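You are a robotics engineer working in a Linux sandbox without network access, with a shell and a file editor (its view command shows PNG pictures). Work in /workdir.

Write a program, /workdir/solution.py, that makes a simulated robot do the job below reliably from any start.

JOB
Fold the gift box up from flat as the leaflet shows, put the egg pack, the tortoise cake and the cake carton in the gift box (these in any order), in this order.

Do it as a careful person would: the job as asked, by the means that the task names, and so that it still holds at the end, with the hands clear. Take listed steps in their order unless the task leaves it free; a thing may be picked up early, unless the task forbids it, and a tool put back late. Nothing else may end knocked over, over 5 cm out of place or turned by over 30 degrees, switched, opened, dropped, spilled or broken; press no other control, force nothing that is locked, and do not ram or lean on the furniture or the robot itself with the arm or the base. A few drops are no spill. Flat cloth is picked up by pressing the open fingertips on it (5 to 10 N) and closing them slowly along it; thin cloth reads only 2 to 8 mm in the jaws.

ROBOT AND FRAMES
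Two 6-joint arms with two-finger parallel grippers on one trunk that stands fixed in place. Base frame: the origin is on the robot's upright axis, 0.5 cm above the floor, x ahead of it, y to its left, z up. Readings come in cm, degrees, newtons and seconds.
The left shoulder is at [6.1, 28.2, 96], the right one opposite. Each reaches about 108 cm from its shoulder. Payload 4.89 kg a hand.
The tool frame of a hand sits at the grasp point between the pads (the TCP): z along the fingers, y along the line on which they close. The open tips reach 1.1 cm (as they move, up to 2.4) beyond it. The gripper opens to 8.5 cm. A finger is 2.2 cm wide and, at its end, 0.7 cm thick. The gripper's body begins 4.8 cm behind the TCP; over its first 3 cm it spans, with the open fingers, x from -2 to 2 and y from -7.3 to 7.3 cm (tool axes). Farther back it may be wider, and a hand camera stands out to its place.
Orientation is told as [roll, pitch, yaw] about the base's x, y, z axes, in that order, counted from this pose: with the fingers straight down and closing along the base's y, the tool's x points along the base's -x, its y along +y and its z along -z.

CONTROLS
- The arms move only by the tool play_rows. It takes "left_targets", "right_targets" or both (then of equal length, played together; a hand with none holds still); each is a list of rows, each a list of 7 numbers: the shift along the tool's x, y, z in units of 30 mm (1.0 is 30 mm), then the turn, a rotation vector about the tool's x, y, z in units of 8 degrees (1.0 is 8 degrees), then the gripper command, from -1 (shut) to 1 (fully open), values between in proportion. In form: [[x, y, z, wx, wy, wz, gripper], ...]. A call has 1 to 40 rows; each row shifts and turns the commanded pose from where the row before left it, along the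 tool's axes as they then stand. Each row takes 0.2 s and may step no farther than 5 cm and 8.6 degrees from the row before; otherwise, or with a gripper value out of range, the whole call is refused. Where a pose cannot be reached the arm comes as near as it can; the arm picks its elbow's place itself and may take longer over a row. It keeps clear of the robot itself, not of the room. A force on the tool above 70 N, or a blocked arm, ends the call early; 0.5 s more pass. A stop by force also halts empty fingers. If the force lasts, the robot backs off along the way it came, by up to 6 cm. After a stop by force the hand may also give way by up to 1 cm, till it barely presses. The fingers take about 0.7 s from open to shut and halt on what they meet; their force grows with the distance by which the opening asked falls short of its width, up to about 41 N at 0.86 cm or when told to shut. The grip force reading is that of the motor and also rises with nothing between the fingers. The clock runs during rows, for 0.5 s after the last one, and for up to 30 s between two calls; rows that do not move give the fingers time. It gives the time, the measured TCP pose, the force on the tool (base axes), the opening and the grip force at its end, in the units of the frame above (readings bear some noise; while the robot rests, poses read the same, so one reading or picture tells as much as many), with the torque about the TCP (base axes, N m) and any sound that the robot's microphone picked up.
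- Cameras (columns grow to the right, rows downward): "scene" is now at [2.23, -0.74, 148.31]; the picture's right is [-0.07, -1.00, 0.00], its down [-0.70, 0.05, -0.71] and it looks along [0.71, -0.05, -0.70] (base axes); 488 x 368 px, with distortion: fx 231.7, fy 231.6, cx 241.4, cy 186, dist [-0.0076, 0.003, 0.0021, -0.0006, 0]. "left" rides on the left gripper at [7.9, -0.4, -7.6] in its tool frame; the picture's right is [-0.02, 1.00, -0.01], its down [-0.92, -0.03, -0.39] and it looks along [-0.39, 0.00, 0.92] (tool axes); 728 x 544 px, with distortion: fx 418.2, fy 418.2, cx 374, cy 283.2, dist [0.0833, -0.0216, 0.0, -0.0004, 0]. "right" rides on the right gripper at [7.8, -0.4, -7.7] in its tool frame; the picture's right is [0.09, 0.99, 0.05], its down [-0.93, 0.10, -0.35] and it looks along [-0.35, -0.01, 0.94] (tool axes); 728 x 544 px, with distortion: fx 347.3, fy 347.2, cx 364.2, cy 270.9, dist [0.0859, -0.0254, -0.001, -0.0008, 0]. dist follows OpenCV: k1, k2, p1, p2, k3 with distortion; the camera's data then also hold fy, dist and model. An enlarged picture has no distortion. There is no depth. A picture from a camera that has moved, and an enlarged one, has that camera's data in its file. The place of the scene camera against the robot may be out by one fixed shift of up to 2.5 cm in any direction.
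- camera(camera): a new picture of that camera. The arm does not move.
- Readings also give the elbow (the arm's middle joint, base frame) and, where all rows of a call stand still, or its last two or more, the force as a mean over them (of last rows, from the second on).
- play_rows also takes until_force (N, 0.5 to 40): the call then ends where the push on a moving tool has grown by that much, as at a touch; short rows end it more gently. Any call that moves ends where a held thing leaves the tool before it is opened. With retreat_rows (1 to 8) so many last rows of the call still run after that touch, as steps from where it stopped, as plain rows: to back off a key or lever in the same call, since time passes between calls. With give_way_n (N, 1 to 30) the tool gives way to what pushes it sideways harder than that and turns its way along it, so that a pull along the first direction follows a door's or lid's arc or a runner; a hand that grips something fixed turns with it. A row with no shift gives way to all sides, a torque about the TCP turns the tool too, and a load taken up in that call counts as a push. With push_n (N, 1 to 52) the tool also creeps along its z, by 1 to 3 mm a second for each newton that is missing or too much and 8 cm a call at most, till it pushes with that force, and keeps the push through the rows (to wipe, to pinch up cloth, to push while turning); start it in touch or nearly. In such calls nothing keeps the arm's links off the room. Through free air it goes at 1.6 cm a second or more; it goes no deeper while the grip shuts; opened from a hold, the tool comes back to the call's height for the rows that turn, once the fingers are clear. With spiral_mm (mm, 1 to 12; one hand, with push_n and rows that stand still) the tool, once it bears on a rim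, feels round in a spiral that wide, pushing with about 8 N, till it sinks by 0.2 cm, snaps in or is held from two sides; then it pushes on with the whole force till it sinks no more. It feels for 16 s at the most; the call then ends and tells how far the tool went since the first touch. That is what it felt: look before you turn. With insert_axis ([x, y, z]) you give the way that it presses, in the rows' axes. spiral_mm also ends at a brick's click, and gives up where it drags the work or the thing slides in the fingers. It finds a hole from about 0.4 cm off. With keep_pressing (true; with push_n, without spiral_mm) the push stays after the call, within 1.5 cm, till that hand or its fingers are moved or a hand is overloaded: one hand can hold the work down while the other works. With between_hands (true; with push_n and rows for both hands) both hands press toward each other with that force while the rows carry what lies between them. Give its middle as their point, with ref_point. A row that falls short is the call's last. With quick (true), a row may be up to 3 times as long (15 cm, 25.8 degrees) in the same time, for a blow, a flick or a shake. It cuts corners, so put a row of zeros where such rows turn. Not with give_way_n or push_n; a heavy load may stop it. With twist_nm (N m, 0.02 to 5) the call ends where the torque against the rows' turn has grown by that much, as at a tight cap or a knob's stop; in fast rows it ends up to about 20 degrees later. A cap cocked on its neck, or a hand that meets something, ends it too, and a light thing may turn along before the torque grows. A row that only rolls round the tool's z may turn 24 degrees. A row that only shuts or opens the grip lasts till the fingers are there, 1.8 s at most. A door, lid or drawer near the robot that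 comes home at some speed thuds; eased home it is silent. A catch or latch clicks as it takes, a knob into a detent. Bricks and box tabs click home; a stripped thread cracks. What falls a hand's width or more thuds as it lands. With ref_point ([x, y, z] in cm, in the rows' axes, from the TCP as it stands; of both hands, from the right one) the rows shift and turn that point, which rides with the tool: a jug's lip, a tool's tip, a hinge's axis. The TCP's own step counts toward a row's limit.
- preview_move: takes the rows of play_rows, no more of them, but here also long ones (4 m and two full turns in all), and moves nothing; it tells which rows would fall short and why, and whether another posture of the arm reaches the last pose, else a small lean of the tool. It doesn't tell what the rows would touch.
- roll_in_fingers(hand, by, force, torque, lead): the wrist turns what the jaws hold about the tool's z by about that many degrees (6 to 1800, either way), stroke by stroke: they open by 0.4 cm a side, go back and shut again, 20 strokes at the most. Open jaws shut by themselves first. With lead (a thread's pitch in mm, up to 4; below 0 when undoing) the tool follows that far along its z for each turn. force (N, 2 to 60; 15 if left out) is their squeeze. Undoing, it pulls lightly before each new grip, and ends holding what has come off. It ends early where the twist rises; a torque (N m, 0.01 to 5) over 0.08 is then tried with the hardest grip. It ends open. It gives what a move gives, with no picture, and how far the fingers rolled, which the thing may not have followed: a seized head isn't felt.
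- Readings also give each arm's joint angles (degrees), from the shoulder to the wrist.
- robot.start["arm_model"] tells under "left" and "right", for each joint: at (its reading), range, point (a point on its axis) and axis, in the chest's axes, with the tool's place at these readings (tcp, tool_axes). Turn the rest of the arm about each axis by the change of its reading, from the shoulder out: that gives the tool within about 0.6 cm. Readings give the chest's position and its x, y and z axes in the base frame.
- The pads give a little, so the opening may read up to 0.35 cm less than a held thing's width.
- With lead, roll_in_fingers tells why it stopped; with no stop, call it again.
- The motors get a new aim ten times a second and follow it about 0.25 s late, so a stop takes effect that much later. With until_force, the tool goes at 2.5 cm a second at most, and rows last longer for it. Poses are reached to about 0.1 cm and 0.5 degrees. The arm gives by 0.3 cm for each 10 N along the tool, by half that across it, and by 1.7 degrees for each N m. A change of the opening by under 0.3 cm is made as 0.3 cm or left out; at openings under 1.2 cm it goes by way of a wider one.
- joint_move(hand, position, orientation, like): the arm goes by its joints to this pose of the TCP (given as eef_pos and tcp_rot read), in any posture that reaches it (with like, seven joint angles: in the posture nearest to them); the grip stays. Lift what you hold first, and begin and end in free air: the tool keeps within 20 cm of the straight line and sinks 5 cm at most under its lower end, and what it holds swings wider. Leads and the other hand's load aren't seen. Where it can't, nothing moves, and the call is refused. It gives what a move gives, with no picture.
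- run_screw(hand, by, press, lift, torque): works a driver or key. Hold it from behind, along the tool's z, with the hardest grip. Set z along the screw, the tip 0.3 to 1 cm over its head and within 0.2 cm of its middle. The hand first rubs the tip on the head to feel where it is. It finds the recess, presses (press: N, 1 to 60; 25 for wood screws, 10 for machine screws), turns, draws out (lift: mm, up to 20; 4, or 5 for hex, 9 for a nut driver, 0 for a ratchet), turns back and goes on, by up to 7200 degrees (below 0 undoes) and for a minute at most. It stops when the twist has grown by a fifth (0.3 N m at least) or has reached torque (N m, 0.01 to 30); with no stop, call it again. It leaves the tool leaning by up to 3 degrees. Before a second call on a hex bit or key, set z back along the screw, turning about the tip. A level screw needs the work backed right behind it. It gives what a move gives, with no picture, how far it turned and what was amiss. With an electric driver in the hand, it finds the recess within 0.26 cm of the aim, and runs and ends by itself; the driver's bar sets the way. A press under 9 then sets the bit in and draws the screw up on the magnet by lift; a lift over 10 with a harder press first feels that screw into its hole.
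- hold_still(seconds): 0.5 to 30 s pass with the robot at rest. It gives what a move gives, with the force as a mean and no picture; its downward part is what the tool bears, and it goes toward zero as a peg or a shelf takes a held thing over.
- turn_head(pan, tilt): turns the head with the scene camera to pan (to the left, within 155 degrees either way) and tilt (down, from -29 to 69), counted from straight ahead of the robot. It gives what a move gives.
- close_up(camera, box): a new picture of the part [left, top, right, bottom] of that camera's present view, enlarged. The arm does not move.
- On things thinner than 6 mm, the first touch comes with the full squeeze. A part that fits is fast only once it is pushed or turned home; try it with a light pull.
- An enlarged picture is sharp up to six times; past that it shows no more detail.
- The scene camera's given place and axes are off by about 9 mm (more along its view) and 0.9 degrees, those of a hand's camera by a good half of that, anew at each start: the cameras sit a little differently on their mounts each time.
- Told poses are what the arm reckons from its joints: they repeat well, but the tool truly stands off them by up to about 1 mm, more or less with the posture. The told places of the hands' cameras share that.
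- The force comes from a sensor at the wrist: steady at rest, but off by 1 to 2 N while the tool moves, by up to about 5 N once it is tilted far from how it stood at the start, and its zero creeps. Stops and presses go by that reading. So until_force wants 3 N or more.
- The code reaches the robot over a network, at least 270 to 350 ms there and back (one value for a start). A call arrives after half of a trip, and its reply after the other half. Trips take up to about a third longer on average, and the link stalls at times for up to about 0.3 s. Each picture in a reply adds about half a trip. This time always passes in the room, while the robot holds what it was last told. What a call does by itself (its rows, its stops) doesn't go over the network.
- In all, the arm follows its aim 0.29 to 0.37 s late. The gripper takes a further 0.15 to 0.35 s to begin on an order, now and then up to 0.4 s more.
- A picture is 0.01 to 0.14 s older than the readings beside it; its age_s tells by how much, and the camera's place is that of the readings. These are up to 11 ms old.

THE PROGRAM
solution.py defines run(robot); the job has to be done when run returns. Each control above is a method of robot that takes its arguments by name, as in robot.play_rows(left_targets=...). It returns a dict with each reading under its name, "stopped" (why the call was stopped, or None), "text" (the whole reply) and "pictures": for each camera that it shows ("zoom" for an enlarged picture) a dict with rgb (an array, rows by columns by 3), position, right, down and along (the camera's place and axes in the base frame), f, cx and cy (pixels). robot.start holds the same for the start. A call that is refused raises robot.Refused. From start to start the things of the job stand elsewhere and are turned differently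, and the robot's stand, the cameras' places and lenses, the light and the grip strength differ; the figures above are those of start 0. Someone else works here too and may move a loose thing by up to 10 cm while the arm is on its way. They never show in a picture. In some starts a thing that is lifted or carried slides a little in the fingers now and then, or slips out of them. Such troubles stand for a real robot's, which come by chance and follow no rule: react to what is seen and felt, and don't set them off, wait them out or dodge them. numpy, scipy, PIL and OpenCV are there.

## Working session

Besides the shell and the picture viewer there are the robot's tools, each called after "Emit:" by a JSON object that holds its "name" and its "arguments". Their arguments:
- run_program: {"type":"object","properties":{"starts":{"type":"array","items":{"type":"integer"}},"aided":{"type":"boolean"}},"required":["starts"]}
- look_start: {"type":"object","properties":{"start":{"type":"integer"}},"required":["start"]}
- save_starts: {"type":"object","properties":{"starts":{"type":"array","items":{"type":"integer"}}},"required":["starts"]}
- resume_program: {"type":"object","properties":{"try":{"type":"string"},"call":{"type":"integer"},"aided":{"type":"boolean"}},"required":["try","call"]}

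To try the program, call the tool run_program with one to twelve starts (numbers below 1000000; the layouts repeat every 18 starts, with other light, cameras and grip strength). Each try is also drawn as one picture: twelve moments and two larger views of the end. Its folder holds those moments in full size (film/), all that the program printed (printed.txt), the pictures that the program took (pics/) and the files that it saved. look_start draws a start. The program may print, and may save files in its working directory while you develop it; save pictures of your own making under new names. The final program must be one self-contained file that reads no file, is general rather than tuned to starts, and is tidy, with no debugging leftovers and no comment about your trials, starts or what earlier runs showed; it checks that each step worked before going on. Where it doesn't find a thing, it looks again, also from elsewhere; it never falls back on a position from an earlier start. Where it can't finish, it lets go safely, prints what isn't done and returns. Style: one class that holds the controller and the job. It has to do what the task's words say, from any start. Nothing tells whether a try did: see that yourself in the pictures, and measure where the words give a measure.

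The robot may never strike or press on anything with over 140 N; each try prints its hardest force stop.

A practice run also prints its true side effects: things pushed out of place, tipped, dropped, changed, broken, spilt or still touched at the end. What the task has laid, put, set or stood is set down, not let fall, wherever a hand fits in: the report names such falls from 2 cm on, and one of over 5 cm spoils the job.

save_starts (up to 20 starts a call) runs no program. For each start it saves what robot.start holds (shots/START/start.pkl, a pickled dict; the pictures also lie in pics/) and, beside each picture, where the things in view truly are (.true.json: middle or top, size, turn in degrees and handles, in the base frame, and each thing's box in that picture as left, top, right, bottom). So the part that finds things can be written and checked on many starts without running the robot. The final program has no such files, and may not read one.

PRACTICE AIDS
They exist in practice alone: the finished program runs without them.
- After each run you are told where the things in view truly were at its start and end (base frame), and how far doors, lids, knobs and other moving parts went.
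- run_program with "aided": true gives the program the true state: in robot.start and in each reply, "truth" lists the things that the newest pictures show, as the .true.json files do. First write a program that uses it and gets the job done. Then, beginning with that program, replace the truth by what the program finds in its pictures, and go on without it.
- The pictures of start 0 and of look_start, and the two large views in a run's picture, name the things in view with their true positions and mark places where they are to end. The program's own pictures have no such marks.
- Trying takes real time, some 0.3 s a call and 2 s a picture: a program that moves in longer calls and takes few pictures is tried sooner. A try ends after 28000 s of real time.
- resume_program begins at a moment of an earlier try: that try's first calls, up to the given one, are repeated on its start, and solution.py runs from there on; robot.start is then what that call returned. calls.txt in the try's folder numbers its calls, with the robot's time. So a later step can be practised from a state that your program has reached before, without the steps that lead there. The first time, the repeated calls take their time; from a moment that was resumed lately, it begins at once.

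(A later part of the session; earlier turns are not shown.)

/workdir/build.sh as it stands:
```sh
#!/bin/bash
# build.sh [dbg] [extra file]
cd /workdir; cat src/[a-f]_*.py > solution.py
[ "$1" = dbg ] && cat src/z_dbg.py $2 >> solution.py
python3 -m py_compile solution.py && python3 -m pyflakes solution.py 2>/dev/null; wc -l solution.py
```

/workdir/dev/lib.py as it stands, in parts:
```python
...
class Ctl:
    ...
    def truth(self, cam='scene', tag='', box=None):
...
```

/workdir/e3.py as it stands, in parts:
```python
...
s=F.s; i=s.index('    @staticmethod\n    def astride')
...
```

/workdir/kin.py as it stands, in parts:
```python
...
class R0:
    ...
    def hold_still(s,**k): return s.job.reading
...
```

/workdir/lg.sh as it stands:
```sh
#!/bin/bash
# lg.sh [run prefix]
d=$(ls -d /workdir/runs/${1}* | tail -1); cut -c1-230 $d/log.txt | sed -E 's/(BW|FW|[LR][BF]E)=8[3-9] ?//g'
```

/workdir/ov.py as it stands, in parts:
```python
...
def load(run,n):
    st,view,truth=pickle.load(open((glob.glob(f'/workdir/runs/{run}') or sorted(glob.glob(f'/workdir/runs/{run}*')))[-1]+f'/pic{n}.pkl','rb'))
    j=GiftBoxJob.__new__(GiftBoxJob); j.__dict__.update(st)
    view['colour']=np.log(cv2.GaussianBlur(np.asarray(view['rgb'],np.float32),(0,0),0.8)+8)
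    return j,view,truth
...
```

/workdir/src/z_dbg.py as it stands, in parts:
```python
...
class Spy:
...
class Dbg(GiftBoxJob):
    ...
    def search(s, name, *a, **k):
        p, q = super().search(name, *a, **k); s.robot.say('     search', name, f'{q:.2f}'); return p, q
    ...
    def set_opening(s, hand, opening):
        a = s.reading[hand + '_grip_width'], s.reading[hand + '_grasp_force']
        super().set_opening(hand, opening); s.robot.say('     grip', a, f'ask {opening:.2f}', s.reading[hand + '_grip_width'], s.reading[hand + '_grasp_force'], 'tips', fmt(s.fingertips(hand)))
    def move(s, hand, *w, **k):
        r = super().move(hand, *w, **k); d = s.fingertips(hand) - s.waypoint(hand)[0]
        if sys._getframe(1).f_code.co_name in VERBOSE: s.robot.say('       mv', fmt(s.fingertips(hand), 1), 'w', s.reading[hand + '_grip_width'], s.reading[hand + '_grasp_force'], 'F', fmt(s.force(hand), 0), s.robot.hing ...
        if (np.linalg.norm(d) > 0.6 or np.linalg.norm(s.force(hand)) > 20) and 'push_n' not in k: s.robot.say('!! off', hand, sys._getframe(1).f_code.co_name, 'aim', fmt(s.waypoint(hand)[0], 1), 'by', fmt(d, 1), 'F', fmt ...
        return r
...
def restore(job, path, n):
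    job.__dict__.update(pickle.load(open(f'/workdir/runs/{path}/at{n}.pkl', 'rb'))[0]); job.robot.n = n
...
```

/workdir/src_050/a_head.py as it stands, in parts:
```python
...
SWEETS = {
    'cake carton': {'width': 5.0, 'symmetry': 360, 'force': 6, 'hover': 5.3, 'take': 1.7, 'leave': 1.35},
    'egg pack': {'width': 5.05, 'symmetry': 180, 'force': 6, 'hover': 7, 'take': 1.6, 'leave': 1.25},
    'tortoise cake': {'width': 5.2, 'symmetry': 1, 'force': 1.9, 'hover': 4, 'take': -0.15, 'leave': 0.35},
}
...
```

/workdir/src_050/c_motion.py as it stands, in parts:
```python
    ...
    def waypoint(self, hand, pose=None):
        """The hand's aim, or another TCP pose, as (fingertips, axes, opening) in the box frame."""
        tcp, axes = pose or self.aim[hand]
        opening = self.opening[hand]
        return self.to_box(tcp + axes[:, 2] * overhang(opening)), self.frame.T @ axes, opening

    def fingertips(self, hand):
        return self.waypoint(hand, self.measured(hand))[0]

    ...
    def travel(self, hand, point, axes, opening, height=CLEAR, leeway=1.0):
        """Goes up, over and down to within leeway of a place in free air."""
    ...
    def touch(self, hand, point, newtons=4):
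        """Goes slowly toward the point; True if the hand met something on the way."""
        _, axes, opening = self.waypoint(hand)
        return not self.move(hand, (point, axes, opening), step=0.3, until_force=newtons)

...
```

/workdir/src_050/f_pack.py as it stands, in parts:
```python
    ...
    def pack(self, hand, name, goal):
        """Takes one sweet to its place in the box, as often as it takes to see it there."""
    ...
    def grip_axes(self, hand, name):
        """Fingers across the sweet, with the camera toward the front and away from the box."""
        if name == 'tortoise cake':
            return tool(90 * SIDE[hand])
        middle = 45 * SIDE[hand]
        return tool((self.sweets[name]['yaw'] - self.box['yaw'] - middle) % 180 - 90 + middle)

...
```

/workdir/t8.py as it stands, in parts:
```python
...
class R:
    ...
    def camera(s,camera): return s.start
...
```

```bash
cd /workdir && ./lg.sh 051_start1814 | grep -v " mv " | cut -c1-170 | sed -n 1,75p
```

```text
  1    0      search gift box 1.44
  1    0      fit gift box scene err=(-1.54,2.26,-1.33) yaw+1.1 q=1.00 
  5    8      search gift box 0.96
  5    8      fit gift box right err=(0.24,0.55,-0.42) yaw-0.6 q=1.00 
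 15   28      fit gift box left err=(0.03,-0.00,0.02) yaw+0.1 q=0.92 0=-0.56 1=0.25 2=0.11 3=-0.49 4=-0.21 5=0.51 0=-0.05 1=-0.08 2=-0.50 3=0.12 4=0.56 5=-0.63
 15   28 calibrate@1 -> None | 
 22   42      fit gift box right err=(0.02,-0.02,0.02) yaw+0.2 q=0.89 
 22   42 pin@15 left -> None | 
 29   56 lift_edge@22 right -> 1.6 | 
 29   56 pin@29 left -> None | 
 36   68 lift_edge@29 right -> 10.3 | FW=48
 39   82 wait@38 -> None | FW=151 LFE=-34 RFE=-34
 42   88      fit gift box right err=(0.04,0.02,0.02) yaw+0.2 q=0.78 front=88.89
 42   88 fold_wall@15 right front -> None | LFE=-16 RFE=-16
 50  102      fit gift box right err=(0.01,0.03,0.02) yaw+0.2 q=0.79 front=87.57
 50  102 pin@42 left -> None | LFE=-16 RFE=-16
 57  116 lift_edge@50 right -> 10.4 | BW=48 LFE=-16 RFE=-16
 60  130 wait@59 -> None | BW=151 LBE=-31 LFE=-16 RBE=-31 RFE=-16
 63  136      fit gift box right err=(0.04,-0.03,0.02) yaw+0.1 q=0.66 front=87.11 back=88.23
 63  136 fold_wall@42 right back -> None | LBE=-14 LFE=-16 RBE=-14 RFE=-16
 71  150      fit gift box right err=(0.02,-0.02,0.02) yaw+0.1 q=0.68 front=87.09 back=88.37
 71  150 pin@63 left -> None | LBE=-14 LFE=-16 RBE=-14 RFE=-16
 75  166 wait@74 -> None | LBE=-14 LFE=-16 RBE=-14 RFE=145
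 79  181 wait@78 -> None | LBE=-14 LFE=-16 RBE=144 
 82  187      fit gift box right err=(0.00,0.05,0.02) yaw+0.1 q=0.84 front=84.98 back=85.03
 82  187 fold_ears@63 right -> None | LBE=-14 LFE=-16 
 89  201      fit gift box left err=(0.02,0.04,0.02) yaw+0.3 q=0.74 front=85.45 back=84.89
 89  201 pin@82 right -> None | LBE=-14 LFE=-16 
 92  216 wait@91 -> None | LBE=-14 LFE=144 
 96  232 wait@95 -> None | LBE=145 
 99  239      fit gift box left err=(0.03,0.06,0.02) yaw+0.4 q=0.92 front=86.03 back=84.56
 99  239 fold_ears@82 left -> None | 
100  241 pin@99 right -> None | 
105  252 lift_edge@100 left -> 1.6 | LIW=-2 LWT=1 
111  264 lift_edge@105 left -> 1.4 | LIW=9 LOW=27 LWT=12 
113  270 wait@112 -> None | LBE=90 LFE=90 LIW=8 LOW=90 LWT=12 
116  274      fit gift box left err=(-0.01,0.02,0.02) yaw+0.4 q=0.89 front=85.26 back=84.61 outer=48.11 inner=6.49
116  274 raise_end@99 left -> None | LIW=1 LOW=48 LWT=4 
124  289      fit gift box right err=(-0.00,-0.05,0.02) yaw+0.3 q=0.89 front=84.81 back=84.29
124  289 pin@116 left -> None | LIW=1 LOW=41 LWT=4 
131  303 lift_edge@124 right -> 1.3 | LIW=2 LOW=40 LWT=5 RIW=20 ROW=15 RWT=21
139  317 lift_edge@131 right -> 1.5 | LIW=2 LOW=40 LWT=5 RIW=15 ROW=23 RWT=16
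141  323 wait@140 -> None | LIW=2 LOW=40 LWT=5 RIW=12 ROW=88 RWT=13
144  327      fit gift box right err=(-0.04,-0.06,0.02) yaw+0.0 q=0.48 front=85.95 back=82.73 outer=25.45 inner=19.95
144  327      search gift box 0.97
144  327      fit gift box right err=(4.92,0.14,0.02) yaw+1.4 q=0.29 front=84.21 back=85.06 outer=26.88 inner=22.00
144  327 pin@144 left -> None | LIW=2 LOW=40 LWT=5 RIW=7 ROW=46 RWT=7
147  337 wait@146 -> None | LIW=2 LOW=40 LWT=5 RBE=90 RFE=90 RIW=10 ROW=90 RWT=11
150  341      fit gift box right err=(-0.02,-0.01,0.02) yaw+0.1 q=0.48 front=85.12 back=83.52 outer=24.24 inner=20.03
150  341      search gift box 0.96
150  341      fit gift box right err=(4.11,0.11,0.02) yaw+1.1 q=0.32 front=84.05 back=84.70 outer=27.77 inner=22.00
150  341 pin@150 left -> None | LIW=2 LOW=40 LWT=5 RIW=7 ROW=50 RWT=7
154  352 wait@153 -> None | LIW=2 LOW=40 LWT=5 RBE=90 RFE=90 RIW=11 ROW=90 RWT=12
157  356      fit gift box right err=(-0.01,0.14,0.02) yaw+0.3 q=0.51 front=83.31 back=84.91 outer=21.05 inner=17.55
157  356      search gift box 0.94
157  356      fit gift box right err=(3.92,0.18,0.02) yaw+1.0 q=0.34 front=83.16 back=85.22 outer=24.18 inner=22.00
157  356 pin@157 left -> None | LIW=3 LOW=39 LWT=5 RIW=7 ROW=51 RWT=7
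160  366 wait@159 -> None | LIW=3 LOW=39 LWT=5 RBE=90 RFE=90 RIW=10 ROW=90 RWT=12
163  370      fit gift box right err=(0.02,0.08,0.02) yaw+0.1 q=0.49 front=83.94 back=84.18 outer=28.49 inner=21.11
163  370      search gift box 0.99
163  370      fit gift box right err=(3.89,0.16,0.02) yaw+0.7 q=0.32 front=82.86 back=85.27 outer=30.24 inner=22.00
163  370 raise_end@116 right -> None | LIW=3 LOW=39 LWT=5 RIW=7 ROW=51 RWT=7
171  384      fit gift box right err=(-0.02,0.04,0.02) yaw+0.1 q=0.52 front=84.67 back=83.43 outer=26.02 inner=18.16
171  384      search gift box 0.93
171  384      fit gift box right err=(4.06,0.07,0.02) yaw+1.3 q=0.30 front=84.66 back=83.79 outer=29.60 inner=21.11
171  384 pin@163 left -> None | LIW=1 LOW=40 LWT=4 RIW=7 ROW=51 RWT=7
174  397 !! STOP stopped in row 13 (right hand): the held thing left the tool; the commanded pose is now the measured one
175  398 roll_in@171 right -> True | LIW=1 LOW=40 LWT=4 RBE=91 RFE=91 RIW=58 ROW=90 RWT=102
176  400 !! STOP stopped in row 4 (right hand): the held thing left the tool; the commanded pose is now the measured one
181  411 !! STOP stopped in row 5 (right hand): the held thing left the tool; the commanded pose is now the measured one
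189  427 squeeze_end@175 right -> True | LIW=1 LOW=40 LWT=4 RBE=90 RFE=90 RIW=96 ROW=90 RWT=83
191  432 !! heard click, click
191  432 lock_end@163 right -> None | LIW=1 LOW=40 LWT=4 RBE=90 RFE=90 RIW=90 ROW=90 RWT=89
198  446      fit gift box left err=(0.01,0.05,0.02) yaw+0.4 q=0.86 front=87.15 back=87.63 outer=40.41 inner=5.52
198  446 pin@191 right -> None | LIW=1 LOW=40 LWT=4 RBE=90 RFE=90 RIW=90 ROW=89 RWT=89
```

```bash
cd /workdir && cat > dev/g1.py <<'E'
import glob,re,pickle,os
for d in sorted(glob.glob('runs/0[3-5]*')):
    if not os.path.exists(d+'/log.txt'): continue
    L=open(d+'/log.txt').read().split('\n')
    seq=[];sc=None
    for l in L:
        m=re.search(r'fit egg pack.*scale=(\S+)',l)
        if m: sc=m.group(1)
        if 'hover@' in l: seq=[]
        m=re.search(r'grip \(.*ask (\S+) (\S+) (\S+) tips \(.*,(\S+)\)',l)
        if m: seq.append(m.groups())
        if 'STOP' in l: seq.append('S')
        if 'crack' in l: seq.append('CRACK')
        m=re.search(r'pick@(\d+) \w+ egg pack -> (\w+)',l)
        if m:
            try: t=pickle.load(open(f'{d}/at{m.group(1)}.pkl','rb'))[2]['egg pack']
            except Exception as e: t={}
            sq=[s if isinstance(s,str) else '%s>%s/%s'%s[:3] for s in seq if isinstance(s,str) or float(s[0])<5.05*float(sc or 1)]
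            print(d[5:],sc,t.get('size'),' '.join(sq)[:150],m.group(2))
E
python3 dev/g1.py | tail -62
```

```text
030_start17 0.97 [9.6, 4.9, 5.3] 3.00>3.04/0.0 3.00>3.04/0.1 4.35>4.76/15.8 4.33>4.73/13.6 True
032_start15 1.05 [10.3, 5.3, 5.9] S S 3.00>3.04/0.1 S 3.00>3.04/0.0 3.00>3.04/0.0 5.01>5.04/0.1 4.11>4.49/8.2 4.85>5.16/9.2 True
034_start0 1.03 [9.9, 5.1, 5.7] 0.00>0.2/34.3 3.00>2.99/0.0 3.00>2.99/0.2 3.00>2.99/0.1 3.00>3.04/0.0 3.00>3.04/0.1 3.00>2.99/0.0 0.00>0.2/34.5 3.00>2.99/0.0 4.97>4.99/0.1 4.07>4.49/ True
034_start1 1.02 [10.1, 5.2, 5.2] 0.00>0.2/35.4 3.00>3.0/0.0 S 3.00>3.0/0.1 3.00>3.0/0.1 S 3.00>3.0/0.1 0.00>0.2/35.3 3.00>3.0/0.1 4.90>5.2/10.0 4.64>4.97/12.5 True
034_start2 1.05 [10.3, 5.2, 5.5] 0.00>0.2/31.6 3.00>2.99/0.0 3.00>3.03/0.1 3.00>2.99/0.1 0.00>0.2/31.5 3.00>2.99/0.0 4.92>5.17/8.8 4.82>5.07/8.9 True
034_start3 1.03 [9.8, 5.0, 5.9] 3.00>2.99/0.0 3.00>2.99/0.1 S 3.00>2.99/0.1 4.31>4.65/15.3 4.69>4.88/9.4 True
034_start7 0.99 [9.7, 4.9, 5.2] 3.00>3.04/0.1 3.00>3.04/0.1 4.65>5.07/13.2 4.51>4.81/10.4 True
034_start9 0.97 [9.4, 4.8, 5.5] S 3.00>3.08/0.3 3.00>2.95/0.1 3.00>3.04/0.2 3.00>3.04/0.1 4.25>4.72/15.7 4.41>4.68/10.7 True
043_start14 1.01 [10.1, 5.1, 5.4] S S 4.90>4.89/0.1 4.00>4.32/16.2 4.58>4.91/20.9 True
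044_start10 0.92 [9.1, 4.6, 5.3] S 4.40>4.73/13.2 4.13>4.44/12.7 True
044_start11 1.02 [10.1, 5.1, 5.2] S 5.10>5.08/0.1 4.20>4.49/9.9 4.63>4.97/15.7 True
044_start12 0.97 [9.4, 4.8, 5.9] S S 4.80>5.12/10.8 4.38>4.64/10.6 True
044_start13 1.03 [9.8, 5.0, 5.7] S S 4.50>4.93/14.3 4.40>4.83/15.0 4.68>4.93/8.6 True
044_start16 1.07 [10.5, 5.4, 5.4] S S S 5.30>5.31/0.1 4.40>4.65/13.6 4.91>5.08/12.2 True
044_start17 0.97 [9.6, 4.9, 5.3] S 4.50>4.79/9.3 4.41>4.73/11.5 True
044_start5 0.99 [9.4, 4.8, 5.8] S 4.60>4.95/6.6 4.50>4.73/4.4 4.40>4.73/6.4 True
044_start6 0.98 [9.3, 4.8, 5.7] S S S 4.30>4.71/15.8 4.43>4.65/7.8 True
044_start8 0.94 [9.1, 4.6, 5.5] S S 4.60>4.93/13.6 4.26>4.48/11.0 True
046_start1 1.01 [10.1, 5.2, 5.2] 4.66>4.97/11.3 True
046_start13 1.03 [9.8, 5.0, 5.7] 4.74>4.93/7.0 True
046_start18 1.03 [9.9, 5.1, 5.7] 4.77>4.91/7.3 True
046_start20 1.06 [10.3, 5.2, 5.5] 4.90>5.12/6.5 True
046_start21 1.02 [9.8, 5.0, 5.9] 4.72>4.93/7.1 True
046_start22 0.96 [9.3, 4.7, 5.5] 4.40>4.64/6.4 True
046_start25 0.98 [9.7, 4.9, 5.2] 4.51>4.8/7.5 True
046_start27 0.96 [9.4, 4.8, 5.5] 4.39>4.61/12.0 True
046_start32 1.02 [10.1, 5.1, 5.4] 4.71>4.96/13.5 True
046_start33 1.08 [10.3, 5.3, 5.9] 5.00>5.19/5.5 4.90>5.11/10.7 True
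048_start1 1.01 [10.1, 5.2, 5.2] 4.66>4.97/11.5 True
051_start1810 0.93 [9.1, 4.6, 5.3] 4.27>4.52/8.2 True
051_start1814 1.02 [10.1, 5.1, 5.4] 4.72>4.96/12.4 True
051_start1815 1.09 [10.3, 5.3, 5.9] S 5.06>5.05/0.1 4.96>5.05/1.6 CRACK 4.86>5.08/0.0 4.76>4.85/1.2 4.66>4.8/4.1 4.56>4.8/4.8 4.46>4.75/8.3 True
```

```bash
cd /workdir && sed -n 238,258p runs/051_start1815/calls.txt | tr '\n' ';'; python3 - <<'E'
import pickle
for d,n in (('051_start1815',239),):
    st,_,t=pickle.load(open(f'/workdir/runs/{d}/at{n}.pkl','rb'))
    for k in ('egg pack','tortoise cake','cake carton'): print(t[k])
E
cat > dev/r25.py <<'E'
def run(robot):
    j = Dbg(Spy(robot)); restore(j, '051_start1815', 239)
    hand, name = 'left', 'egg pack'
    sweet = SWEETS[name]
    foot, axes, width = j.foot(name), j.grip_axes(hand, name), j.width(name)
    j.travel(hand, foot + Z * j.fingertips(hand)[2], axes, width + 1.3, height=0)
    j.move(hand, (foot + Z * (sweet['take'] + 1.2), axes, width + 1.3), until_force=4)
    j.touch(hand, foot + Z * sweet['take'])
    def show(tag):
        r = j.reading; t = j.robot.truth[name]
        print(tag, r['t'], r['left_grip_width'], r['left_grasp_force'], r['left_contact_force'], (r['stopped'] or '')[:50], r.get('heard'), t['size'], t['centre'], t['tilt'])
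    j.set_opening(hand, 5.9); show('open')
    for ask in (5.06, 4.96, 4.86):
        p, a, _ = j.waypoint(hand)
        for i in range(5):
            j.move(hand, (p, a, ask), restarts=0); show(f'ask {ask}')
        j.set_opening(hand, 5.9); show('open')
E
./build.sh dbg dev/r25.py
```

```text
238 584.5 s play_rows;239 584.9 s camera;240 586.9 s play_rows;241 589.6 s play_rows;242 591.6 s play_rows;243 593.5 s play_rows;244 596.0 s play_rows;245 597.3 s play_rows;246 599.2 s play_rows;247 601.1 s play_rows;248 603.0 s play_rows;249 605.5 s play_rows;250 607.4 s play_rows;251 609.3 s play_rows;252 611.1 s play_rows;253 613.1 s play_rows;254 615.0 s play_rows;255 616.8 s play_rows;256 618.7 s play_rows;257 621.3 s play_rows;258 624.8 s play_rows;{'name': 'egg pack', 'centre': [58.1, -1.6, 77.1], 'size': [10.3, 5.3, 5.9], 'yaw': -75.0, 'tilt': 0, 'foot_top_z': [74.2, 80.1]}
{'name': 'tortoise cake', 'centre': [48.8, -2.8, 75.5], 'size': [5.3, 5.3, 2.7], 'yaw': 159.0, 'tilt': 0, 'foot_top_z': [74.2, 76.8]}
{'name': 'cake carton', 'centre': [51.3, -38.1, 75.8], 'size': [6.9, 4.6, 3.6], 'yaw': 170.0, 'tilt': 0, 'foot_top_z': [74.0, 77.6]}
1138 solution.py
```

Emit:
{"name": "resume_program", "arguments": {"try": "051_start1815", "call": 239, "aided": true}}

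```text
start 1815: the program ran to its end; ended at 620 s after 22 calls; force stops 1, the hardest at 70 N; side effects: month eggs broken; the hand isn't clear of month eggs; picture: runs/052_start1815/film.png
truly, at the start (base frame, cm): gift box middle [42.2, -35.9, 73.9], turned -101.0 degrees; egg pack middle [58.1, -1.6, 77.1], turned -75.0 degrees; gift box inside top [42.6, -36.0, 74.0], turned -101.0 degrees; tortoise cake middle [48.8, -2.8, 75.5], turned 159.0 degrees; cake carton middle [39.3, -5.0, 76.0], turned 84.0 degrees; sweets tray middle [49.0, -3.8, 74.4], turned -81.0 degrees; gift box left inner wall middle [45.5, -18.4, 73.9], turned to 0.0 degrees (shut 90.0, open 0.0); gift box left wall top middle [45.0, -21.1, 73.9], turned to 0.0 degrees (shut 90.0, open 0.0); gift box left back ear middle [53.1, -25.6, 73.9], turned to 0.0 degrees (shut 90.0, open 0.0); gift box right back ear middle [48.5, -49.5, 73.9], turned to 0.0 degrees (shut 90.0, open 0.0); gift box right outer wall middle [39.9, -47.9, 73.9], turned to 0.0 degrees (shut 90.0, open 0.0); gift box left outer wall middle [44.5, -23.9, 73.9], turned to 0.0 degrees (shut 90.0, open 0.0); gift box right wall top middle [39.4, -50.7, 73.9], turned to 0.0 degrees (shut 90.0, open 0.0); gift box back wall middle [51.0, -37.6, 73.9], turned to 0.0 degrees (shut 90.0, open 0.0); gift box right inner wall middle [38.8, -53.4, 73.9], turned to 0.0 degrees (shut 90.0, open 0.0); gift box right front ear middle [31.3, -46.2, 73.9], turned to 0.0 degrees (shut 90.0, open 0.0)
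truly, at the end (base frame, cm): gift box middle [52.5, -31.6, 73.9], turned -100.0 degrees; egg pack middle [58.1, -1.6, 77.1], turned -75.0 degrees; gift box inside top [52.9, -31.7, 74.0], turned -100.0 degrees; tortoise cake middle [48.8, -2.8, 75.5], turned 159.0 degrees; cake carton middle [51.3, -38.1, 75.8], turned 170.0 degrees; sweets tray middle [49.0, -3.8, 74.4], turned -81.0 degrees; gift box right wall top middle [50.8, -40.8, 79.1], turned to 89.7 degrees (shut 90.0, open 0.0); gift box right outer wall middle [50.7, -41.1, 76.5], turned to 89.5 degrees (shut 90.0, open 0.0); gift box right inner wall middle [50.8, -40.6, 76.5], turned to 89.5 degrees (shut 90.0, open 0.0); gift box left outer wall middle [54.2, -22.2, 76.5], turned to 89.5 degrees (shut 90.0, open 0.0); gift box left wall top middle [54.1, -22.4, 79.1], turned to 88.2 degrees (shut 90.0, open 0.0); gift box left inner wall middle [54.1, -22.7, 76.5], turned to 91.0 degrees (shut 90.0, open 0.0); gift box left back ear middle [57.6, -23.0, 76.3], turned to 89.6 degrees (shut 90.0, open 0.0); gift box left front ear middle [50.6, -21.8, 76.3], turned to 89.6 degrees (shut 90.0, open 0.0); gift box front wall middle [46.2, -30.5, 76.5], turned to 89.4 degrees (shut 90.0, open 0.0); gift box back wall middle [58.7, -32.8, 76.5], turned to 90.2 degrees (shut 90.0, open 0.0)
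truly, parts that move: gift box left inner wall turns from 90 (shut) to 0 (open) degrees: 0 at the start, -1.6 to 107.6 on the way, 91 at the end; gift box left wall top turns from 90 (shut) to 0 (open) degrees: 0 at the start, 0 to 101.1 on the way, 88.2 at the end; gift box left back ear turns from 90 (shut) to 0 (open) degrees: 0 at the start, -46 to 144.7 on the way, 89.6 at the end; gift box right back ear turns from 90 (shut) to 0 (open) degrees: 0 at the start, -46 to 144.7 on the way, 89.6 at the end; gift box right outer wall turns from 90 (shut) to 0 (open) degrees: 0 at the start, 0 to 90.8 on the way, 89.5 at the end; gift box left outer wall turns from 90 (shut) to 0 (open) degrees: 0 at the start, 0 to 90.5 on the way, 89.5 at the end; gift box right wall top turns from 90 (shut) to 0 (open) degrees: 0 at the start, 0 to 101.8 on the way, 89.7 at the end; gift box back wall turns from 90 (shut) to 0 (open) degrees: 0 at the start, 0 to 153.9 on the way, 90.2 at the end
open 593.3 5.92 0.0 [-0.3, -0.2, 0.3]  None [10.3, 5.3, 5.9] [58.1, -1.6, 77.1] 0
ask 5.06 595.4 4.85 19.1 [-0.2, -0.2, 0.0]  None [10.3, 5.3, 5.9] [58.1, -1.5, 77.1] 0
ask 5.06 596.2 5.05 0.9 [-0.3, -0.3, 0.0] stopped in row 1 (left hand): the held thing left  None [10.3, 5.3, 5.9] [58.1, -1.5, 77.1] 0
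ask 5.06 597.5 5.05 0.6 [-0.1, 0.4, 0.3]  None [10.3, 5.3, 5.9] [58.1, -1.6, 77.1] 0
ask 5.06 598.8 5.05 0.1 [-0.1, 0.4, 0.2]  None [10.3, 5.3, 5.9] [58.1, -1.6, 77.1] 0
ask 5.06 600.1 5.05 0.2 [-0.1, 0.5, -0.1]  None [10.3, 5.3, 5.9] [58.1, -1.6, 77.1] 0
open 602.0 5.95 0.1 [-0.2, 0.0, -0.1]  None [10.3, 5.3, 5.9] [58.1, -1.6, 77.1] 0
ask 4.96 604.0 5.0 1.9 [-0.1, 0.0, -1.2]  None [10.3, 5.3, 5.9] [58.1, -1.6, 77.2] 0
ask 4.96 605.3 5.0 1.7 [0.0, -0.2, -1.5]  None [10.3, 5.3, 5.9] [58.1, -1.6, 77.2] 0
ask 4.96 606.6 5.0 1.5 [-0.2, 0.0, -1.3]  None [10.3, 5.3, 5.9] [58.1, -1.6, 77.2] 0
ask 4.96 607.8 5.0 2.1 [0.0, -0.2, -1.4]  None [10.3, 5.3, 5.9] [58.1, -1.6, 77.2] 0
ask 4.96 609.1 5.0 1.3 [-0.2, 0.0, -1.2]  None [10.3, 5.3, 5.9] [58.1, -1.6, 77.2] 0
open 610.9 5.92 0.0 [-0.5, -0.1, 0.2]  None [10.3, 5.3, 5.9] [58.1, -1.6, 77.1] 0
ask 4.86 613.0 4.88 22.5 [-0.4, -0.2, 0.3]  None [10.3, 5.3, 5.9] [58.1, -1.6, 77.1] 0
ask 4.86 614.0 5.05 1.8 [-0.6, -0.1, 0.3] stopped in row 1 (left hand): the held thing left  crack [10.3, 5.3, 5.9] [58.1, -1.6, 77.1] 0
ask 4.86 615.2 4.92 0.1 [-0.5, 0.1, 0.2]  None [10.3, 5.3, 5.9] [58.1, -1.6, 77.1] 0
ask 4.86 616.5 4.92 0.2 [-0.6, -0.1, 0.4]  None [10.3, 5.3, 5.9] [58.1, -1.6, 77.1] 0
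ask 4.86 617.8 4.92 0.1 [-0.5, 0.0, 0.3]  None [10.3, 5.3, 5.9] [58.1, -1.6, 77.1] 0
open 619.6 5.92 0.0 [-0.3, 0.0, 0.4]  None [10.3, 5.3, 5.9] [58.1, -1.6, 77.1] 0
```

```bash
cd /workdir && cat > dev/r25.py <<'E'
ASKS = [4.75, 4.75, 4.95, 5.06]
def run(robot):
    j = Dbg(Spy(robot)); restore(j, '051_start1815', 239)
    hand, name = 'left', 'egg pack'
    sweet = SWEETS[name]
    foot, axes, width = j.foot(name), j.grip_axes(hand, name), j.width(name)
    j.travel(hand, foot + Z * j.fingertips(hand)[2], axes, width + 1.3, height=0)
    j.move(hand, (foot + Z * (sweet['take'] + 1.2), axes, width + 1.3), until_force=4)
    j.touch(hand, foot + Z * sweet['take'])
    def s(r): return f"{r['t'] - t0:.1f}:{r['left_grip_width']}/{r['left_grasp_force']}{'S' if r.get('stopped') else ''}{r.get('heard') or ''}"
    for ask in ASKS:
        j.set_opening(hand, 5.9); t0 = j.reading['t']
        p, a, _ = j.waypoint(hand)
        j.move(hand, (p, a, ask), restarts=0); out = [s(j.reading)]
        for i in range(7): out.append(s(j.robot.camera(camera='scene')))
        print('ask', ask, *out)
    j.set_opening(hand, 6.5)
E
./build.sh dbg dev/r25.py
sed -i "s/egg pack/'+N+'/g; s/^import glob,re,pickle,os/import glob,re,pickle,os,sys; N=sys.argv[1]/" dev/g1.py; python3 dev/g1.py 'tortoise cake' | grep -v "^03" | cut -c1-170; python3 dev/g1.py 'cake carton' | grep  "^046\|^05" | cut -c1-170
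```

```text
1138 solution.py
043_start14 1.08 [6.0, 6.0, 2.8] S S 4.90>4.89/0.1 4.00>4.32/16.2 5.40>5.43/0.1 4.58>4.91/20.9 5.17>5.16/1.2 5.02>5.08/0.2 4.87>5.0/0.2 4.72>4.75/4.8 True
044_start10 0.97 [5.3, 5.3, 2.7] S 4.40>4.73/13.2 4.13>4.44/12.7 S 4.57>4.61/1.0 4.47>4.56/2.0 True
044_start11 1.03 [5.7, 5.7, 2.5] S 5.10>5.08/0.1 4.20>4.49/9.9 4.63>4.97/15.7 4.93>4.97/0.8 4.83>4.92/1.1 4.73>4.76/2.9 True
044_start12 1.02 [5.5, 5.5, 2.7] S S 4.80>5.12/10.8 4.38>4.64/10.6 4.86>4.92/0.1 4.76>4.64/1.4 4.66>4.6/1.6 4.56>4.64/1.1 S 4.46>4.56/2.2 True
044_start13 1.10 [6.0, 6.0, 2.4] S S 5.40>5.42/0.0 4.50>4.93/14.3 5.30>5.28/0.0 4.40>4.83/15.0 4.68>4.93/8.6 S 5.25>5.28/0.9 5.15>5.14/1.7 5.05>5.11/1.7 S 4.95>5.08/1.7 4
044_start16 1.07 [6.0, 6.0, 2.5] S S S 5.30>5.31/0.1 4.40>4.65/13.6 4.91>5.08/12.2 5.12>5.15/1.1 5.02>5.08/1.9 4.92>4.83/3.3 True
044_start17 0.94 [5.2, 5.2, 2.4] S 4.50>4.79/9.3 4.41>4.73/11.5 4.43>4.49/1.2 S 4.33>4.35/1.7 4.23>4.28/2.2 True
044_start5 0.97 [5.3, 5.3, 2.6] S 4.60>4.95/6.6 4.50>4.73/4.4 4.40>4.73/6.4 4.61>4.64/1.6 4.51>4.55/0.8 4.41>4.51/0.9 4.31>4.4/2.5 True
044_start6 0.98 [5.5, 5.5, 2.4] S S S 4.30>4.71/15.8 4.43>4.65/7.8 4.66>4.68/1.2 4.56>4.65/1.3 S 4.46>4.53/2.1 True
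044_start8 1.05 [5.7, 5.7, 2.5] S S 4.60>4.93/13.6 5.16>5.12/0.1 4.26>4.48/11.0 5.02>5.09/1.3 4.92>4.86/1.8 4.82>4.8/2.2 True
046_start1 1.02 [5.6, 5.6, 2.6] 4.86>4.91/0.4 S 4.76>4.84/1.3 4.66>4.76/1.9 4.56>4.64/3.1 True
046_start13 1.08 [6.0, 6.0, 2.4] 5.16>5.25/1.1 S S 5.06>5.11/1.8 S 4.96>5.08/1.7 4.86>4.97/2.1 True
046_start18 1.04 [5.8, 5.8, 2.6] S 4.97>5.0/0.4 S 4.87>4.97/1.4 4.77>4.81/1.7 4.67>4.56/4.5 True
046_start20 1.01 [5.7, 5.7, 2.4] 4.81>4.88/1.4 4.71>4.76/2.6 True
046_start21 1.04 [5.9, 5.9, 2.5] S 4.98>5.07/0.6 4.88>4.93/1.6 4.78>4.87/1.8 4.68>4.76/2.6 True
046_start22 0.94 [5.2, 5.2, 2.6] 4.43>4.48/1.2 S 4.33>4.4/1.8 4.23>4.36/2.1 True
046_start25 1.01 [5.4, 5.4, 2.8] 4.79>4.84/0.9 S 4.69>4.76/0.7 4.59>4.6/2.0 True
046_start27 0.93 [5.2, 5.2, 2.5] 4.38>4.35/2.1 True
046_start32 1.10 [6.0, 6.0, 2.8] S 5.27>5.32/0.9 5.17>5.16/1.2 S 5.07>5.2/1.1 4.97>5.04/1.6 S 4.87>4.88/3.6 True
046_start33 0.98 [5.3, 5.3, 2.7] 4.63>4.68/0.5 4.53>4.6/0.5 4.43>4.41/2.3 True
047_start1 1.02 None S 4.87>4.91/0.7 4.77>4.84/1.8 S 4.67>4.76/2.4 True
048_start1 1.02 [5.6, 5.6, 2.6] S 4.87>4.91/0.8 S 4.77>4.88/2.0 True
051_start1810 0.97 [5.3, 5.3, 2.7] 4.60>4.64/0.3 4.50>4.56/0.7 S 4.40>4.45/0.6 4.30>4.32/1.8 4.20>4.28/1.5 4.10>4.2/2.6 True
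051_start1814 1.11 [6.0, 6.0, 2.8] 5.30>5.35/0.8 S 5.20>5.24/1.0 5.10>5.16/1.5 S 5.00>5.04/1.7 4.90>4.99/1.7 4.80>4.88/2.9 True
051_start1815 0.97 [5.3, 5.3, 2.7] 4.60>4.65/0.1 S 4.50>4.55/1.3 4.40>4.45/0.9 4.30>4.4/2.3 True
046_start1 None [8.0, 5.4, 3.8] 4.95>5.24/7.5 True
046_start13 None [7.5, 5.0, 3.5] 4.45>4.83/13.7 True
046_start18 None [7.0, 4.6, 3.7] 5.00>5.05/0.1 4.15>4.48/14.2 True
046_start20 None [8.0, 5.3, 3.9] 4.95>5.2/6.5 True
046_start21 None [7.2, 4.8, 3.7] 4.35>4.65/11.8 True
046_start22 None [7.3, 4.9, 3.7] 4.35>4.72/11.8 True
046_start25 None [7.9, 5.2, 3.6] 4.75>5.12/8.4 True
046_start27 None [7.3, 4.9, 3.5] 4.35>4.67/13.1 True
046_start32 None [6.9, 4.6, 3.5] 4.90>4.92/0.1 4.05>4.44/16.8 True
046_start33 None [6.9, 4.6, 3.6] 5.00>4.99/0.1 4.15>4.49/13.7 True
051_start1810 None [7.4, 4.9, 3.9] 4.55>4.8/6.7 True
051_start1814 None [6.9, 4.6, 3.5] 4.90>4.92/0.2 4.05>4.39/15.4 True
051_start1815 None [6.9, 4.6, 3.6] 5.00>5.05/0.0 4.15>4.47/11.0 True/workdir/dev/g1.py:7: SyntaxWarning: invalid escape sequence '\S'
  m=re.search(r'fit '+N+'.*scale=(\S+)',l)
/workdir/dev/g1.py:14: SyntaxWarning: invalid escape sequence '\w'
  m=re.search(r'pick@(\d+) \w+ '+N+' -> (\w+)',l)
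/workdir/dev/g1.py:7: SyntaxWarning: invalid escape sequence '\S'
  m=re.search(r'fit '+N+'.*scale=(\S+)',l)
/workdir/dev/g1.py:14: SyntaxWarning: invalid escape sequence '\w'
  m=re.search(r'pick@(\d+) \w+ '+N+' -> (\w+)',l)
```

Emit:
{"name": "resume_program", "arguments": {"try": "051_start1815", "call": 239, "aided": true}}

```text
start 1815: the program crashed; ended at 596 s after 6 calls; force stops 0; side effects: month eggs is still touched; picture: runs/053_start1815/film.png
truly, at the start (base frame, cm): gift box middle [42.2, -35.9, 73.9], turned -101.0 degrees; egg pack middle [58.1, -1.6, 77.1], turned -75.0 degrees; gift box inside top [42.6, -36.0, 74.0], turned -101.0 degrees; tortoise cake middle [48.8, -2.8, 75.5], turned 159.0 degrees; cake carton middle [39.3, -5.0, 76.0], turned 84.0 degrees; sweets tray middle [49.0, -3.8, 74.4], turned -81.0 degrees; gift box left inner wall middle [45.5, -18.4, 73.9], turned to 0.0 degrees (shut 90.0, open 0.0); gift box left wall top middle [45.0, -21.1, 73.9], turned to 0.0 degrees (shut 90.0, open 0.0); gift box left back ear middle [53.1, -25.6, 73.9], turned to 0.0 degrees (shut 90.0, open 0.0); gift box right back ear middle [48.5, -49.5, 73.9], turned to 0.0 degrees (shut 90.0, open 0.0); gift box right outer wall middle [39.9, -47.9, 73.9], turned to 0.0 degrees (shut 90.0, open 0.0); gift box left outer wall middle [44.5, -23.9, 73.9], turned to 0.0 degrees (shut 90.0, open 0.0); gift box right wall top middle [39.4, -50.7, 73.9], turned to 0.0 degrees (shut 90.0, open 0.0); gift box back wall middle [51.0, -37.6, 73.9], turned to 0.0 degrees (shut 90.0, open 0.0); gift box right inner wall middle [38.8, -53.4, 73.9], turned to 0.0 degrees (shut 90.0, open 0.0); gift box right front ear middle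 [31.3, -46.2, 73.9], turned to 0.0 degrees (shut 90.0, open 0.0)
truly, at the end (base frame, cm): gift box middle [52.5, -31.6, 73.9], turned -100.0 degrees; egg pack middle [58.1, -1.5, 77.2], turned -75.0 degrees; gift box inside top [52.9, -31.7, 74.0], turned -100.0 degrees; tortoise cake middle [48.8, -2.8, 75.5], turned 159.0 degrees; cake carton middle [51.3, -38.1, 75.8], turned 170.0 degrees; sweets tray middle [49.0, -3.8, 74.4], turned -81.0 degrees; gift box right wall top middle [50.8, -40.8, 79.1], turned to 89.7 degrees (shut 90.0, open 0.0); gift box right outer wall middle [50.7, -41.1, 76.5], turned to 89.5 degrees (shut 90.0, open 0.0); gift box right inner wall middle [50.8, -40.6, 76.5], turned to 89.5 degrees (shut 90.0, open 0.0); gift box left outer wall middle [54.2, -22.2, 76.5], turned to 89.5 degrees (shut 90.0, open 0.0); gift box left wall top middle [54.1, -22.4, 79.1], turned to 88.2 degrees (shut 90.0, open 0.0); gift box left inner wall middle [54.1, -22.7, 76.5], turned to 91.0 degrees (shut 90.0, open 0.0); gift box left back ear middle [57.6, -23.0, 76.3], turned to 89.6 degrees (shut 90.0, open 0.0); gift box left front ear middle [50.6, -21.8, 76.3], turned to 89.6 degrees (shut 90.0, open 0.0); gift box front wall middle [46.2, -30.5, 76.5], turned to 89.4 degrees (shut 90.0, open 0.0); gift box back wall middle [58.7, -32.8, 76.5], turned to 90.2 degrees (shut 90.0, open 0.0)
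truly, parts that move: gift box left inner wall turns from 90 (shut) to 0 (open) degrees: 0 at the start, 0 to 91 on the way, 91 at the end; gift box left wall top turns from 90 (shut) to 0 (open) degrees: 0 at the start, 0 to 88.2 on the way, 88.2 at the end; gift box left back ear turns from 90 (shut) to 0 (open) degrees: 0 at the start, 0 to 89.6 on the way, 89.6 at the end; gift box right back ear turns from 90 (shut) to 0 (open) degrees: 0 at the start, 0 to 0 on the way, 0 at the end; gift box right outer wall turns from 90 (shut) to 0 (open) degrees: 0 at the start, 0 to 89.5 on the way, 89.5 at the end; gift box left outer wall turns from 90 (shut) to 0 (open) degrees: 0 at the start, 0 to 89.5 on the way, 89.5 at the end; gift box right wall top turns from 90 (shut) to 0 (open) degrees: 0 at the start, 0 to 89.7 on the way, 89.7 at the end; gift box back wall turns from 90 (shut) to 0 (open) degrees: 0 at the start, 0 to 90.2 on the way, 90.2 at the end
Traceback (most recent call last):
  File "solution.py", line 1136, in run
    for i in range(7): out.append(s(j.robot.camera(camera='scene')))
                                  ~^^^^^^^^^^^^^^^^^^^^^^^^^^^^^^^^
  File "solution.py", line 1131, in s
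    def s(r): return f"{r['t'] - t0:.1f}:{r['left_grip_width']}/{r['left_grasp_force']}{'S' if r.get('stopped') else ''}{r.get('heard') or ''}"
                        ~^^^^^
KeyError: 't'
```

```bash
cd /workdir && sed -i "s/j.robot.camera(camera='scene')/j.robot.hold_still(seconds=0.5)/; s/range(7)/range(4)/; s/^ASKS.*/ASKS = [4.75, 4.75, 4.85, 4.95, 5.06, 5.15, 5.25]/" dev/r25.py && ./build.sh dbg dev/r25.py
```

```text
1138 solution.py
```

Emit:
{"name": "resume_program", "arguments": {"try": "051_start1815", "call": 239, "aided": true}}

```text
start 1815: the program ran to its end; ended at 659 s after 46 calls; force stops 0; side effects: the hand isn't clear of month eggs; picture: runs/054_start1815/film.png
truly, at the start (base frame, cm): gift box middle [42.2, -35.9, 73.9], turned -101.0 degrees; egg pack middle [58.1, -1.6, 77.1], turned -75.0 degrees; gift box inside top [42.6, -36.0, 74.0], turned -101.0 degrees; tortoise cake middle [48.8, -2.8, 75.5], turned 159.0 degrees; cake carton middle [39.3, -5.0, 76.0], turned 84.0 degrees; sweets tray middle [49.0, -3.8, 74.4], turned -81.0 degrees; gift box left inner wall middle [45.5, -18.4, 73.9], turned to 0.0 degrees (shut 90.0, open 0.0); gift box left wall top middle [45.0, -21.1, 73.9], turned to 0.0 degrees (shut 90.0, open 0.0); gift box left back ear middle [53.1, -25.6, 73.9], turned to 0.0 degrees (shut 90.0, open 0.0); gift box right back ear middle [48.5, -49.5, 73.9], turned to 0.0 degrees (shut 90.0, open 0.0); gift box right outer wall middle [39.9, -47.9, 73.9], turned to 0.0 degrees (shut 90.0, open 0.0); gift box left outer wall middle [44.5, -23.9, 73.9], turned to 0.0 degrees (shut 90.0, open 0.0); gift box right wall top middle [39.4, -50.7, 73.9], turned to 0.0 degrees (shut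 90.0, open 0.0); gift box back wall middle [51.0, -37.6, 73.9], turned to 0.0 degrees (shut 90.0, open 0.0); gift box right inner wall middle [38.8, -53.4, 73.9], turned to 0.0 degrees (shut 90.0, open 0.0); gift box right front ear middle [31.3, -46.2, 73.9], turned to 0.0 degrees (shut 90.0, open 0.0)
truly, at the end (base frame, cm): gift box middle [52.5, -31.6, 73.9], turned -100.0 degrees; egg pack middle [58.1, -1.5, 77.1], turned -75.0 degrees; gift box inside top [52.9, -31.7, 74.0], turned -100.0 degrees; tortoise cake middle [48.8, -2.8, 75.5], turned 159.0 degrees; cake carton middle [51.3, -38.1, 75.8], turned 170.0 degrees; sweets tray middle [49.0, -3.8, 74.4], turned -81.0 degrees; gift box right wall top middle [50.8, -40.8, 79.1], turned to 89.7 degrees (shut 90.0, open 0.0); gift box right outer wall middle [50.7, -41.1, 76.5], turned to 89.5 degrees (shut 90.0, open 0.0); gift box right inner wall middle [50.8, -40.6, 76.5], turned to 89.5 degrees (shut 90.0, open 0.0); gift box left outer wall middle [54.2, -22.2, 76.5], turned to 89.5 degrees (shut 90.0, open 0.0); gift box left wall top middle [54.1, -22.4, 79.1], turned to 88.2 degrees (shut 90.0, open 0.0); gift box left back ear middle [57.6, -23.0, 76.3], turned to 89.6 degrees (shut 90.0, open 0.0); gift box left inner wall middle [54.1, -22.7, 76.5], turned to 91.0 degrees (shut 90.0, open 0.0); gift box left front ear middle [50.6, -21.8, 76.3], turned to 89.6 degrees (shut 90.0, open 0.0); gift box front wall middle [46.2, -30.5, 76.5], turned to 89.4 degrees (shut 90.0, open 0.0); gift box back wall middle [58.7, -32.8, 76.5], turned to 90.2 degrees (shut 90.0, open 0.0)
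truly, parts that move: gift box left inner wall turns from 90 (shut) to 0 (open) degrees: 0 at the start, 0 to 91 on the way, 91 at the end; gift box left wall top turns from 90 (shut) to 0 (open) degrees: 0 at the start, 0 to 88.2 on the way, 88.2 at the end; gift box left back ear turns from 90 (shut) to 0 (open) degrees: 0 at the start, 0 to 89.6 on the way, 89.6 at the end; gift box right back ear turns from 90 (shut) to 0 (open) degrees: 0 at the start, 0 to 0 on the way, 0 at the end; gift box right outer wall turns from 90 (shut) to 0 (open) degrees: 0 at the start, 0 to 89.5 on the way, 89.5 at the end; gift box left outer wall turns from 90 (shut) to 0 (open) degrees: 0 at the start, 0 to 89.5 on the way, 89.5 at the end; gift box right wall top turns from 90 (shut) to 0 (open) degrees: 0 at the start, 0 to 89.7 on the way, 89.7 at the end; gift box back wall turns from 90 (shut) to 0 (open) degrees: 0 at the start, 0 to 90.2 on the way, 90.2 at the end
ask 4.75 1.9:5.12/10.4 3.3:5.12/10.2 4.7:5.12/10.8 6.1:5.12/10.2 7.4:5.12/10.7
ask 4.75 2.0:5.12/10.7 3.4:5.12/10.6 4.9:5.12/10.5 6.2:5.12/10.0 7.6:5.12/11.0
ask 4.85 2.0:5.12/8.4 3.4:5.12/7.7 4.8:5.12/7.7 6.2:5.12/8.1 7.5:5.12/7.8
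ask 4.95 2.0:5.15/7.3 3.4:5.15/6.3 4.7:5.15/6.9 6.1:5.15/6.4 7.5:5.15/6.2
ask 5.06 2.0:5.2/3.6 3.3:5.2/3.8 4.7:5.2/4.1 6.1:5.2/4.1 7.6:5.2/4.3
ask 5.15 2.0:5.25/1.8 3.4:5.25/1.3 4.8:5.25/1.7 6.2:5.25/1.7 7.6:5.25/1.6
ask 5.25 2.0:5.25/0.6 3.3:5.25/0.8 4.7:5.25/1.1 6.1:5.25/1.0 7.5:5.25/1.0
```

```bash
cd /workdir && cat > dev/r25.py <<'E'
ASKS = [(4.75, 0), (4.85, 0.15), (4.95, -0.15), (5.0, 0.15), (5.06, -0.15), (5.06, 0.08), (5.1, -0.08), (5.1, 0.2), (5.06, 0), (5.06, 0), (5.06, 0), (4.9, 0)]
def run(robot):
    j = Dbg(Spy(robot)); restore(j, '051_start1815', 239)
    hand, name = 'left', 'egg pack'
    sweet = SWEETS[name]
    foot, axes, width = j.foot(name), j.grip_axes(hand, name), j.width(name)
    j.travel(hand, foot + Z * j.fingertips(hand)[2], axes, width + 1.3, height=0)
    j.move(hand, (foot + Z * (sweet['take'] + 1.2), axes, width + 1.3), until_force=4)
    j.touch(hand, foot + Z * sweet['take'])
    def s(r): return f"{r['t'] - t0:.1f}:{r['left_grip_width']}/{r['left_grasp_force']}{'S' if r.get('stopped') else ''}{r.get('heard') or ''}"
    for ask, off in ASKS:
        j.set_opening(hand, 5.9)
        p, a, _ = j.waypoint(hand); p = p + a[:, 1] * off
        if off: j.move(hand, (p, a, 5.9))
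        t0 = j.reading['t']
        j.move(hand, (p, a, ask), restarts=0); out = [s(j.reading)]
        for i in range(2): out.append(s(j.robot.hold_still(seconds=0.5)))
        print('ask', ask, off, *out)
    j.set_opening(hand, 6.5)
E
./build.sh dbg dev/r25.py
```

```text
1140 solution.py
```

Emit:
{"name": "resume_program", "arguments": {"try": "051_start1815", "call": 239, "aided": true}}

```text
start 1815: the program ran to its end; ended at 682 s after 59 calls; force stops 0; side effects: month eggs broken; the hand isn't clear of month eggs; picture: runs/055_start1815/film.png
truly, at the start (base frame, cm): gift box middle [42.2, -35.9, 73.9], turned -101.0 degrees; egg pack middle [58.1, -1.6, 77.1], turned -75.0 degrees; gift box inside top [42.6, -36.0, 74.0], turned -101.0 degrees; tortoise cake middle [48.8, -2.8, 75.5], turned 159.0 degrees; cake carton middle [39.3, -5.0, 76.0], turned 84.0 degrees; sweets tray middle [49.0, -3.8, 74.4], turned -81.0 degrees; gift box left inner wall middle [45.5, -18.4, 73.9], turned to 0.0 degrees (shut 90.0, open 0.0); gift box left wall top middle [45.0, -21.1, 73.9], turned to 0.0 degrees (shut 90.0, open 0.0); gift box left back ear middle [53.1, -25.6, 73.9], turned to 0.0 degrees (shut 90.0, open 0.0); gift box right back ear middle [48.5, -49.5, 73.9], turned to 0.0 degrees (shut 90.0, open 0.0); gift box right outer wall middle [39.9, -47.9, 73.9], turned to 0.0 degrees (shut 90.0, open 0.0); gift box left outer wall middle [44.5, -23.9, 73.9], turned to 0.0 degrees (shut 90.0, open 0.0); gift box right wall top middle [39.4, -50.7, 73.9], turned to 0.0 degrees (shut 90.0, open 0.0); gift box back wall middle [51.0, -37.6, 73.9], turned to 0.0 degrees (shut 90.0, open 0.0); gift box right inner wall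 middle [38.8, -53.4, 73.9], turned to 0.0 degrees (shut 90.0, open 0.0); gift box right front ear middle [31.3, -46.2, 73.9], turned to 0.0 degrees (shut 90.0, open 0.0)
truly, at the end (base frame, cm): gift box middle [52.5, -31.6, 73.9], turned -100.0 degrees; egg pack middle [58.3, -1.5, 77.1], turned -75.0 degrees; gift box inside top [52.9, -31.7, 74.0], turned -100.0 degrees; tortoise cake middle [48.8, -2.8, 75.5], turned 159.0 degrees; cake carton middle [51.3, -38.1, 75.8], turned 170.0 degrees; sweets tray middle [49.0, -3.8, 74.4], turned -81.0 degrees; gift box right wall top middle [50.8, -40.8, 79.1], turned to 89.7 degrees (shut 90.0, open 0.0); gift box right outer wall middle [50.7, -41.1, 76.5], turned to 89.5 degrees (shut 90.0, open 0.0); gift box right inner wall middle [50.8, -40.6, 76.5], turned to 89.5 degrees (shut 90.0, open 0.0); gift box left outer wall middle [54.2, -22.2, 76.5], turned to 89.5 degrees (shut 90.0, open 0.0); gift box left wall top middle [54.1, -22.4, 79.1], turned to 88.2 degrees (shut 90.0, open 0.0); gift box left back ear middle [57.6, -23.0, 76.3], turned to 89.6 degrees (shut 90.0, open 0.0); gift box left inner wall middle [54.1, -22.7, 76.5], turned to 91.0 degrees (shut 90.0, open 0.0); gift box left front ear middle [50.6, -21.8, 76.3], turned to 89.6 degrees (shut 90.0, open 0.0); gift box front wall middle [46.2, -30.5, 76.5], turned to 89.4 degrees (shut 90.0, open 0.0); gift box back wall middle [58.7, -32.8, 76.5], turned to 90.2 degrees (shut 90.0, open 0.0)
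truly, parts that move: gift box left inner wall turns from 90 (shut) to 0 (open) degrees: 0 at the start, 0 to 91 on the way, 91 at the end; gift box left wall top turns from 90 (shut) to 0 (open) degrees: 0 at the start, 0 to 88.2 on the way, 88.2 at the end; gift box left back ear turns from 90 (shut) to 0 (open) degrees: 0 at the start, 0 to 89.6 on the way, 89.6 at the end; gift box right back ear turns from 90 (shut) to 0 (open) degrees: 0 at the start, 0 to 0 on the way, 0 at the end; gift box right outer wall turns from 90 (shut) to 0 (open) degrees: 0 at the start, 0 to 89.5 on the way, 89.5 at the end; gift box left outer wall turns from 90 (shut) to 0 (open) degrees: 0 at the start, 0 to 89.5 on the way, 89.5 at the end; gift box right wall top turns from 90 (shut) to 0 (open) degrees: 0 at the start, 0 to 89.7 on the way, 89.7 at the end; gift box back wall turns from 90 (shut) to 0 (open) degrees: 0 at the start, 0 to 90.2 on the way, 90.2 at the end
ask 4.75 0 1.9:5.12/10.4 3.3:5.12/10.2 4.7:5.12/10.8
ask 4.85 0.15 1.9:5.12/7.8 3.3:5.12/8.1 4.7:5.12/8.0
ask 4.95 -0.15 1.9:5.15/6.3 3.3:5.15/6.4 4.7:5.15/6.7
ask 5.0 0.15 1.9:5.2/4.0 3.3:5.2/4.4 4.7:5.2/4.1
ask 5.06 -0.15 2.0:5.2/3.6 3.4:5.2/3.5 4.8:5.2/3.8
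ask 5.06 0.08 1.9:5.2/2.6 3.3:5.2/3.6 4.7:5.2/3.2
ask 5.1 -0.08 2.0:5.2/2.7 3.4:5.2/2.8 4.7:5.2/3.2
ask 5.1 0.2 2.0:5.2/3.0 3.3:5.2/3.0 4.7:5.2/2.5
ask 5.06 0 2.2:5.12/17.1 3.6:5.2/3.3 5.0:5.2/3.4
ask 5.06 0 2.0:5.2/3.3 3.4:5.2/2.9 4.8:5.2/2.5
ask 5.06 0 2.0:4.92/22.3 3.4:5.05/0.0 4.7:5.05/0.4
ask 4.9 0 2.0:5.0/0.0crack 3.4:4.92/0.0 4.9:4.92/0.1
```

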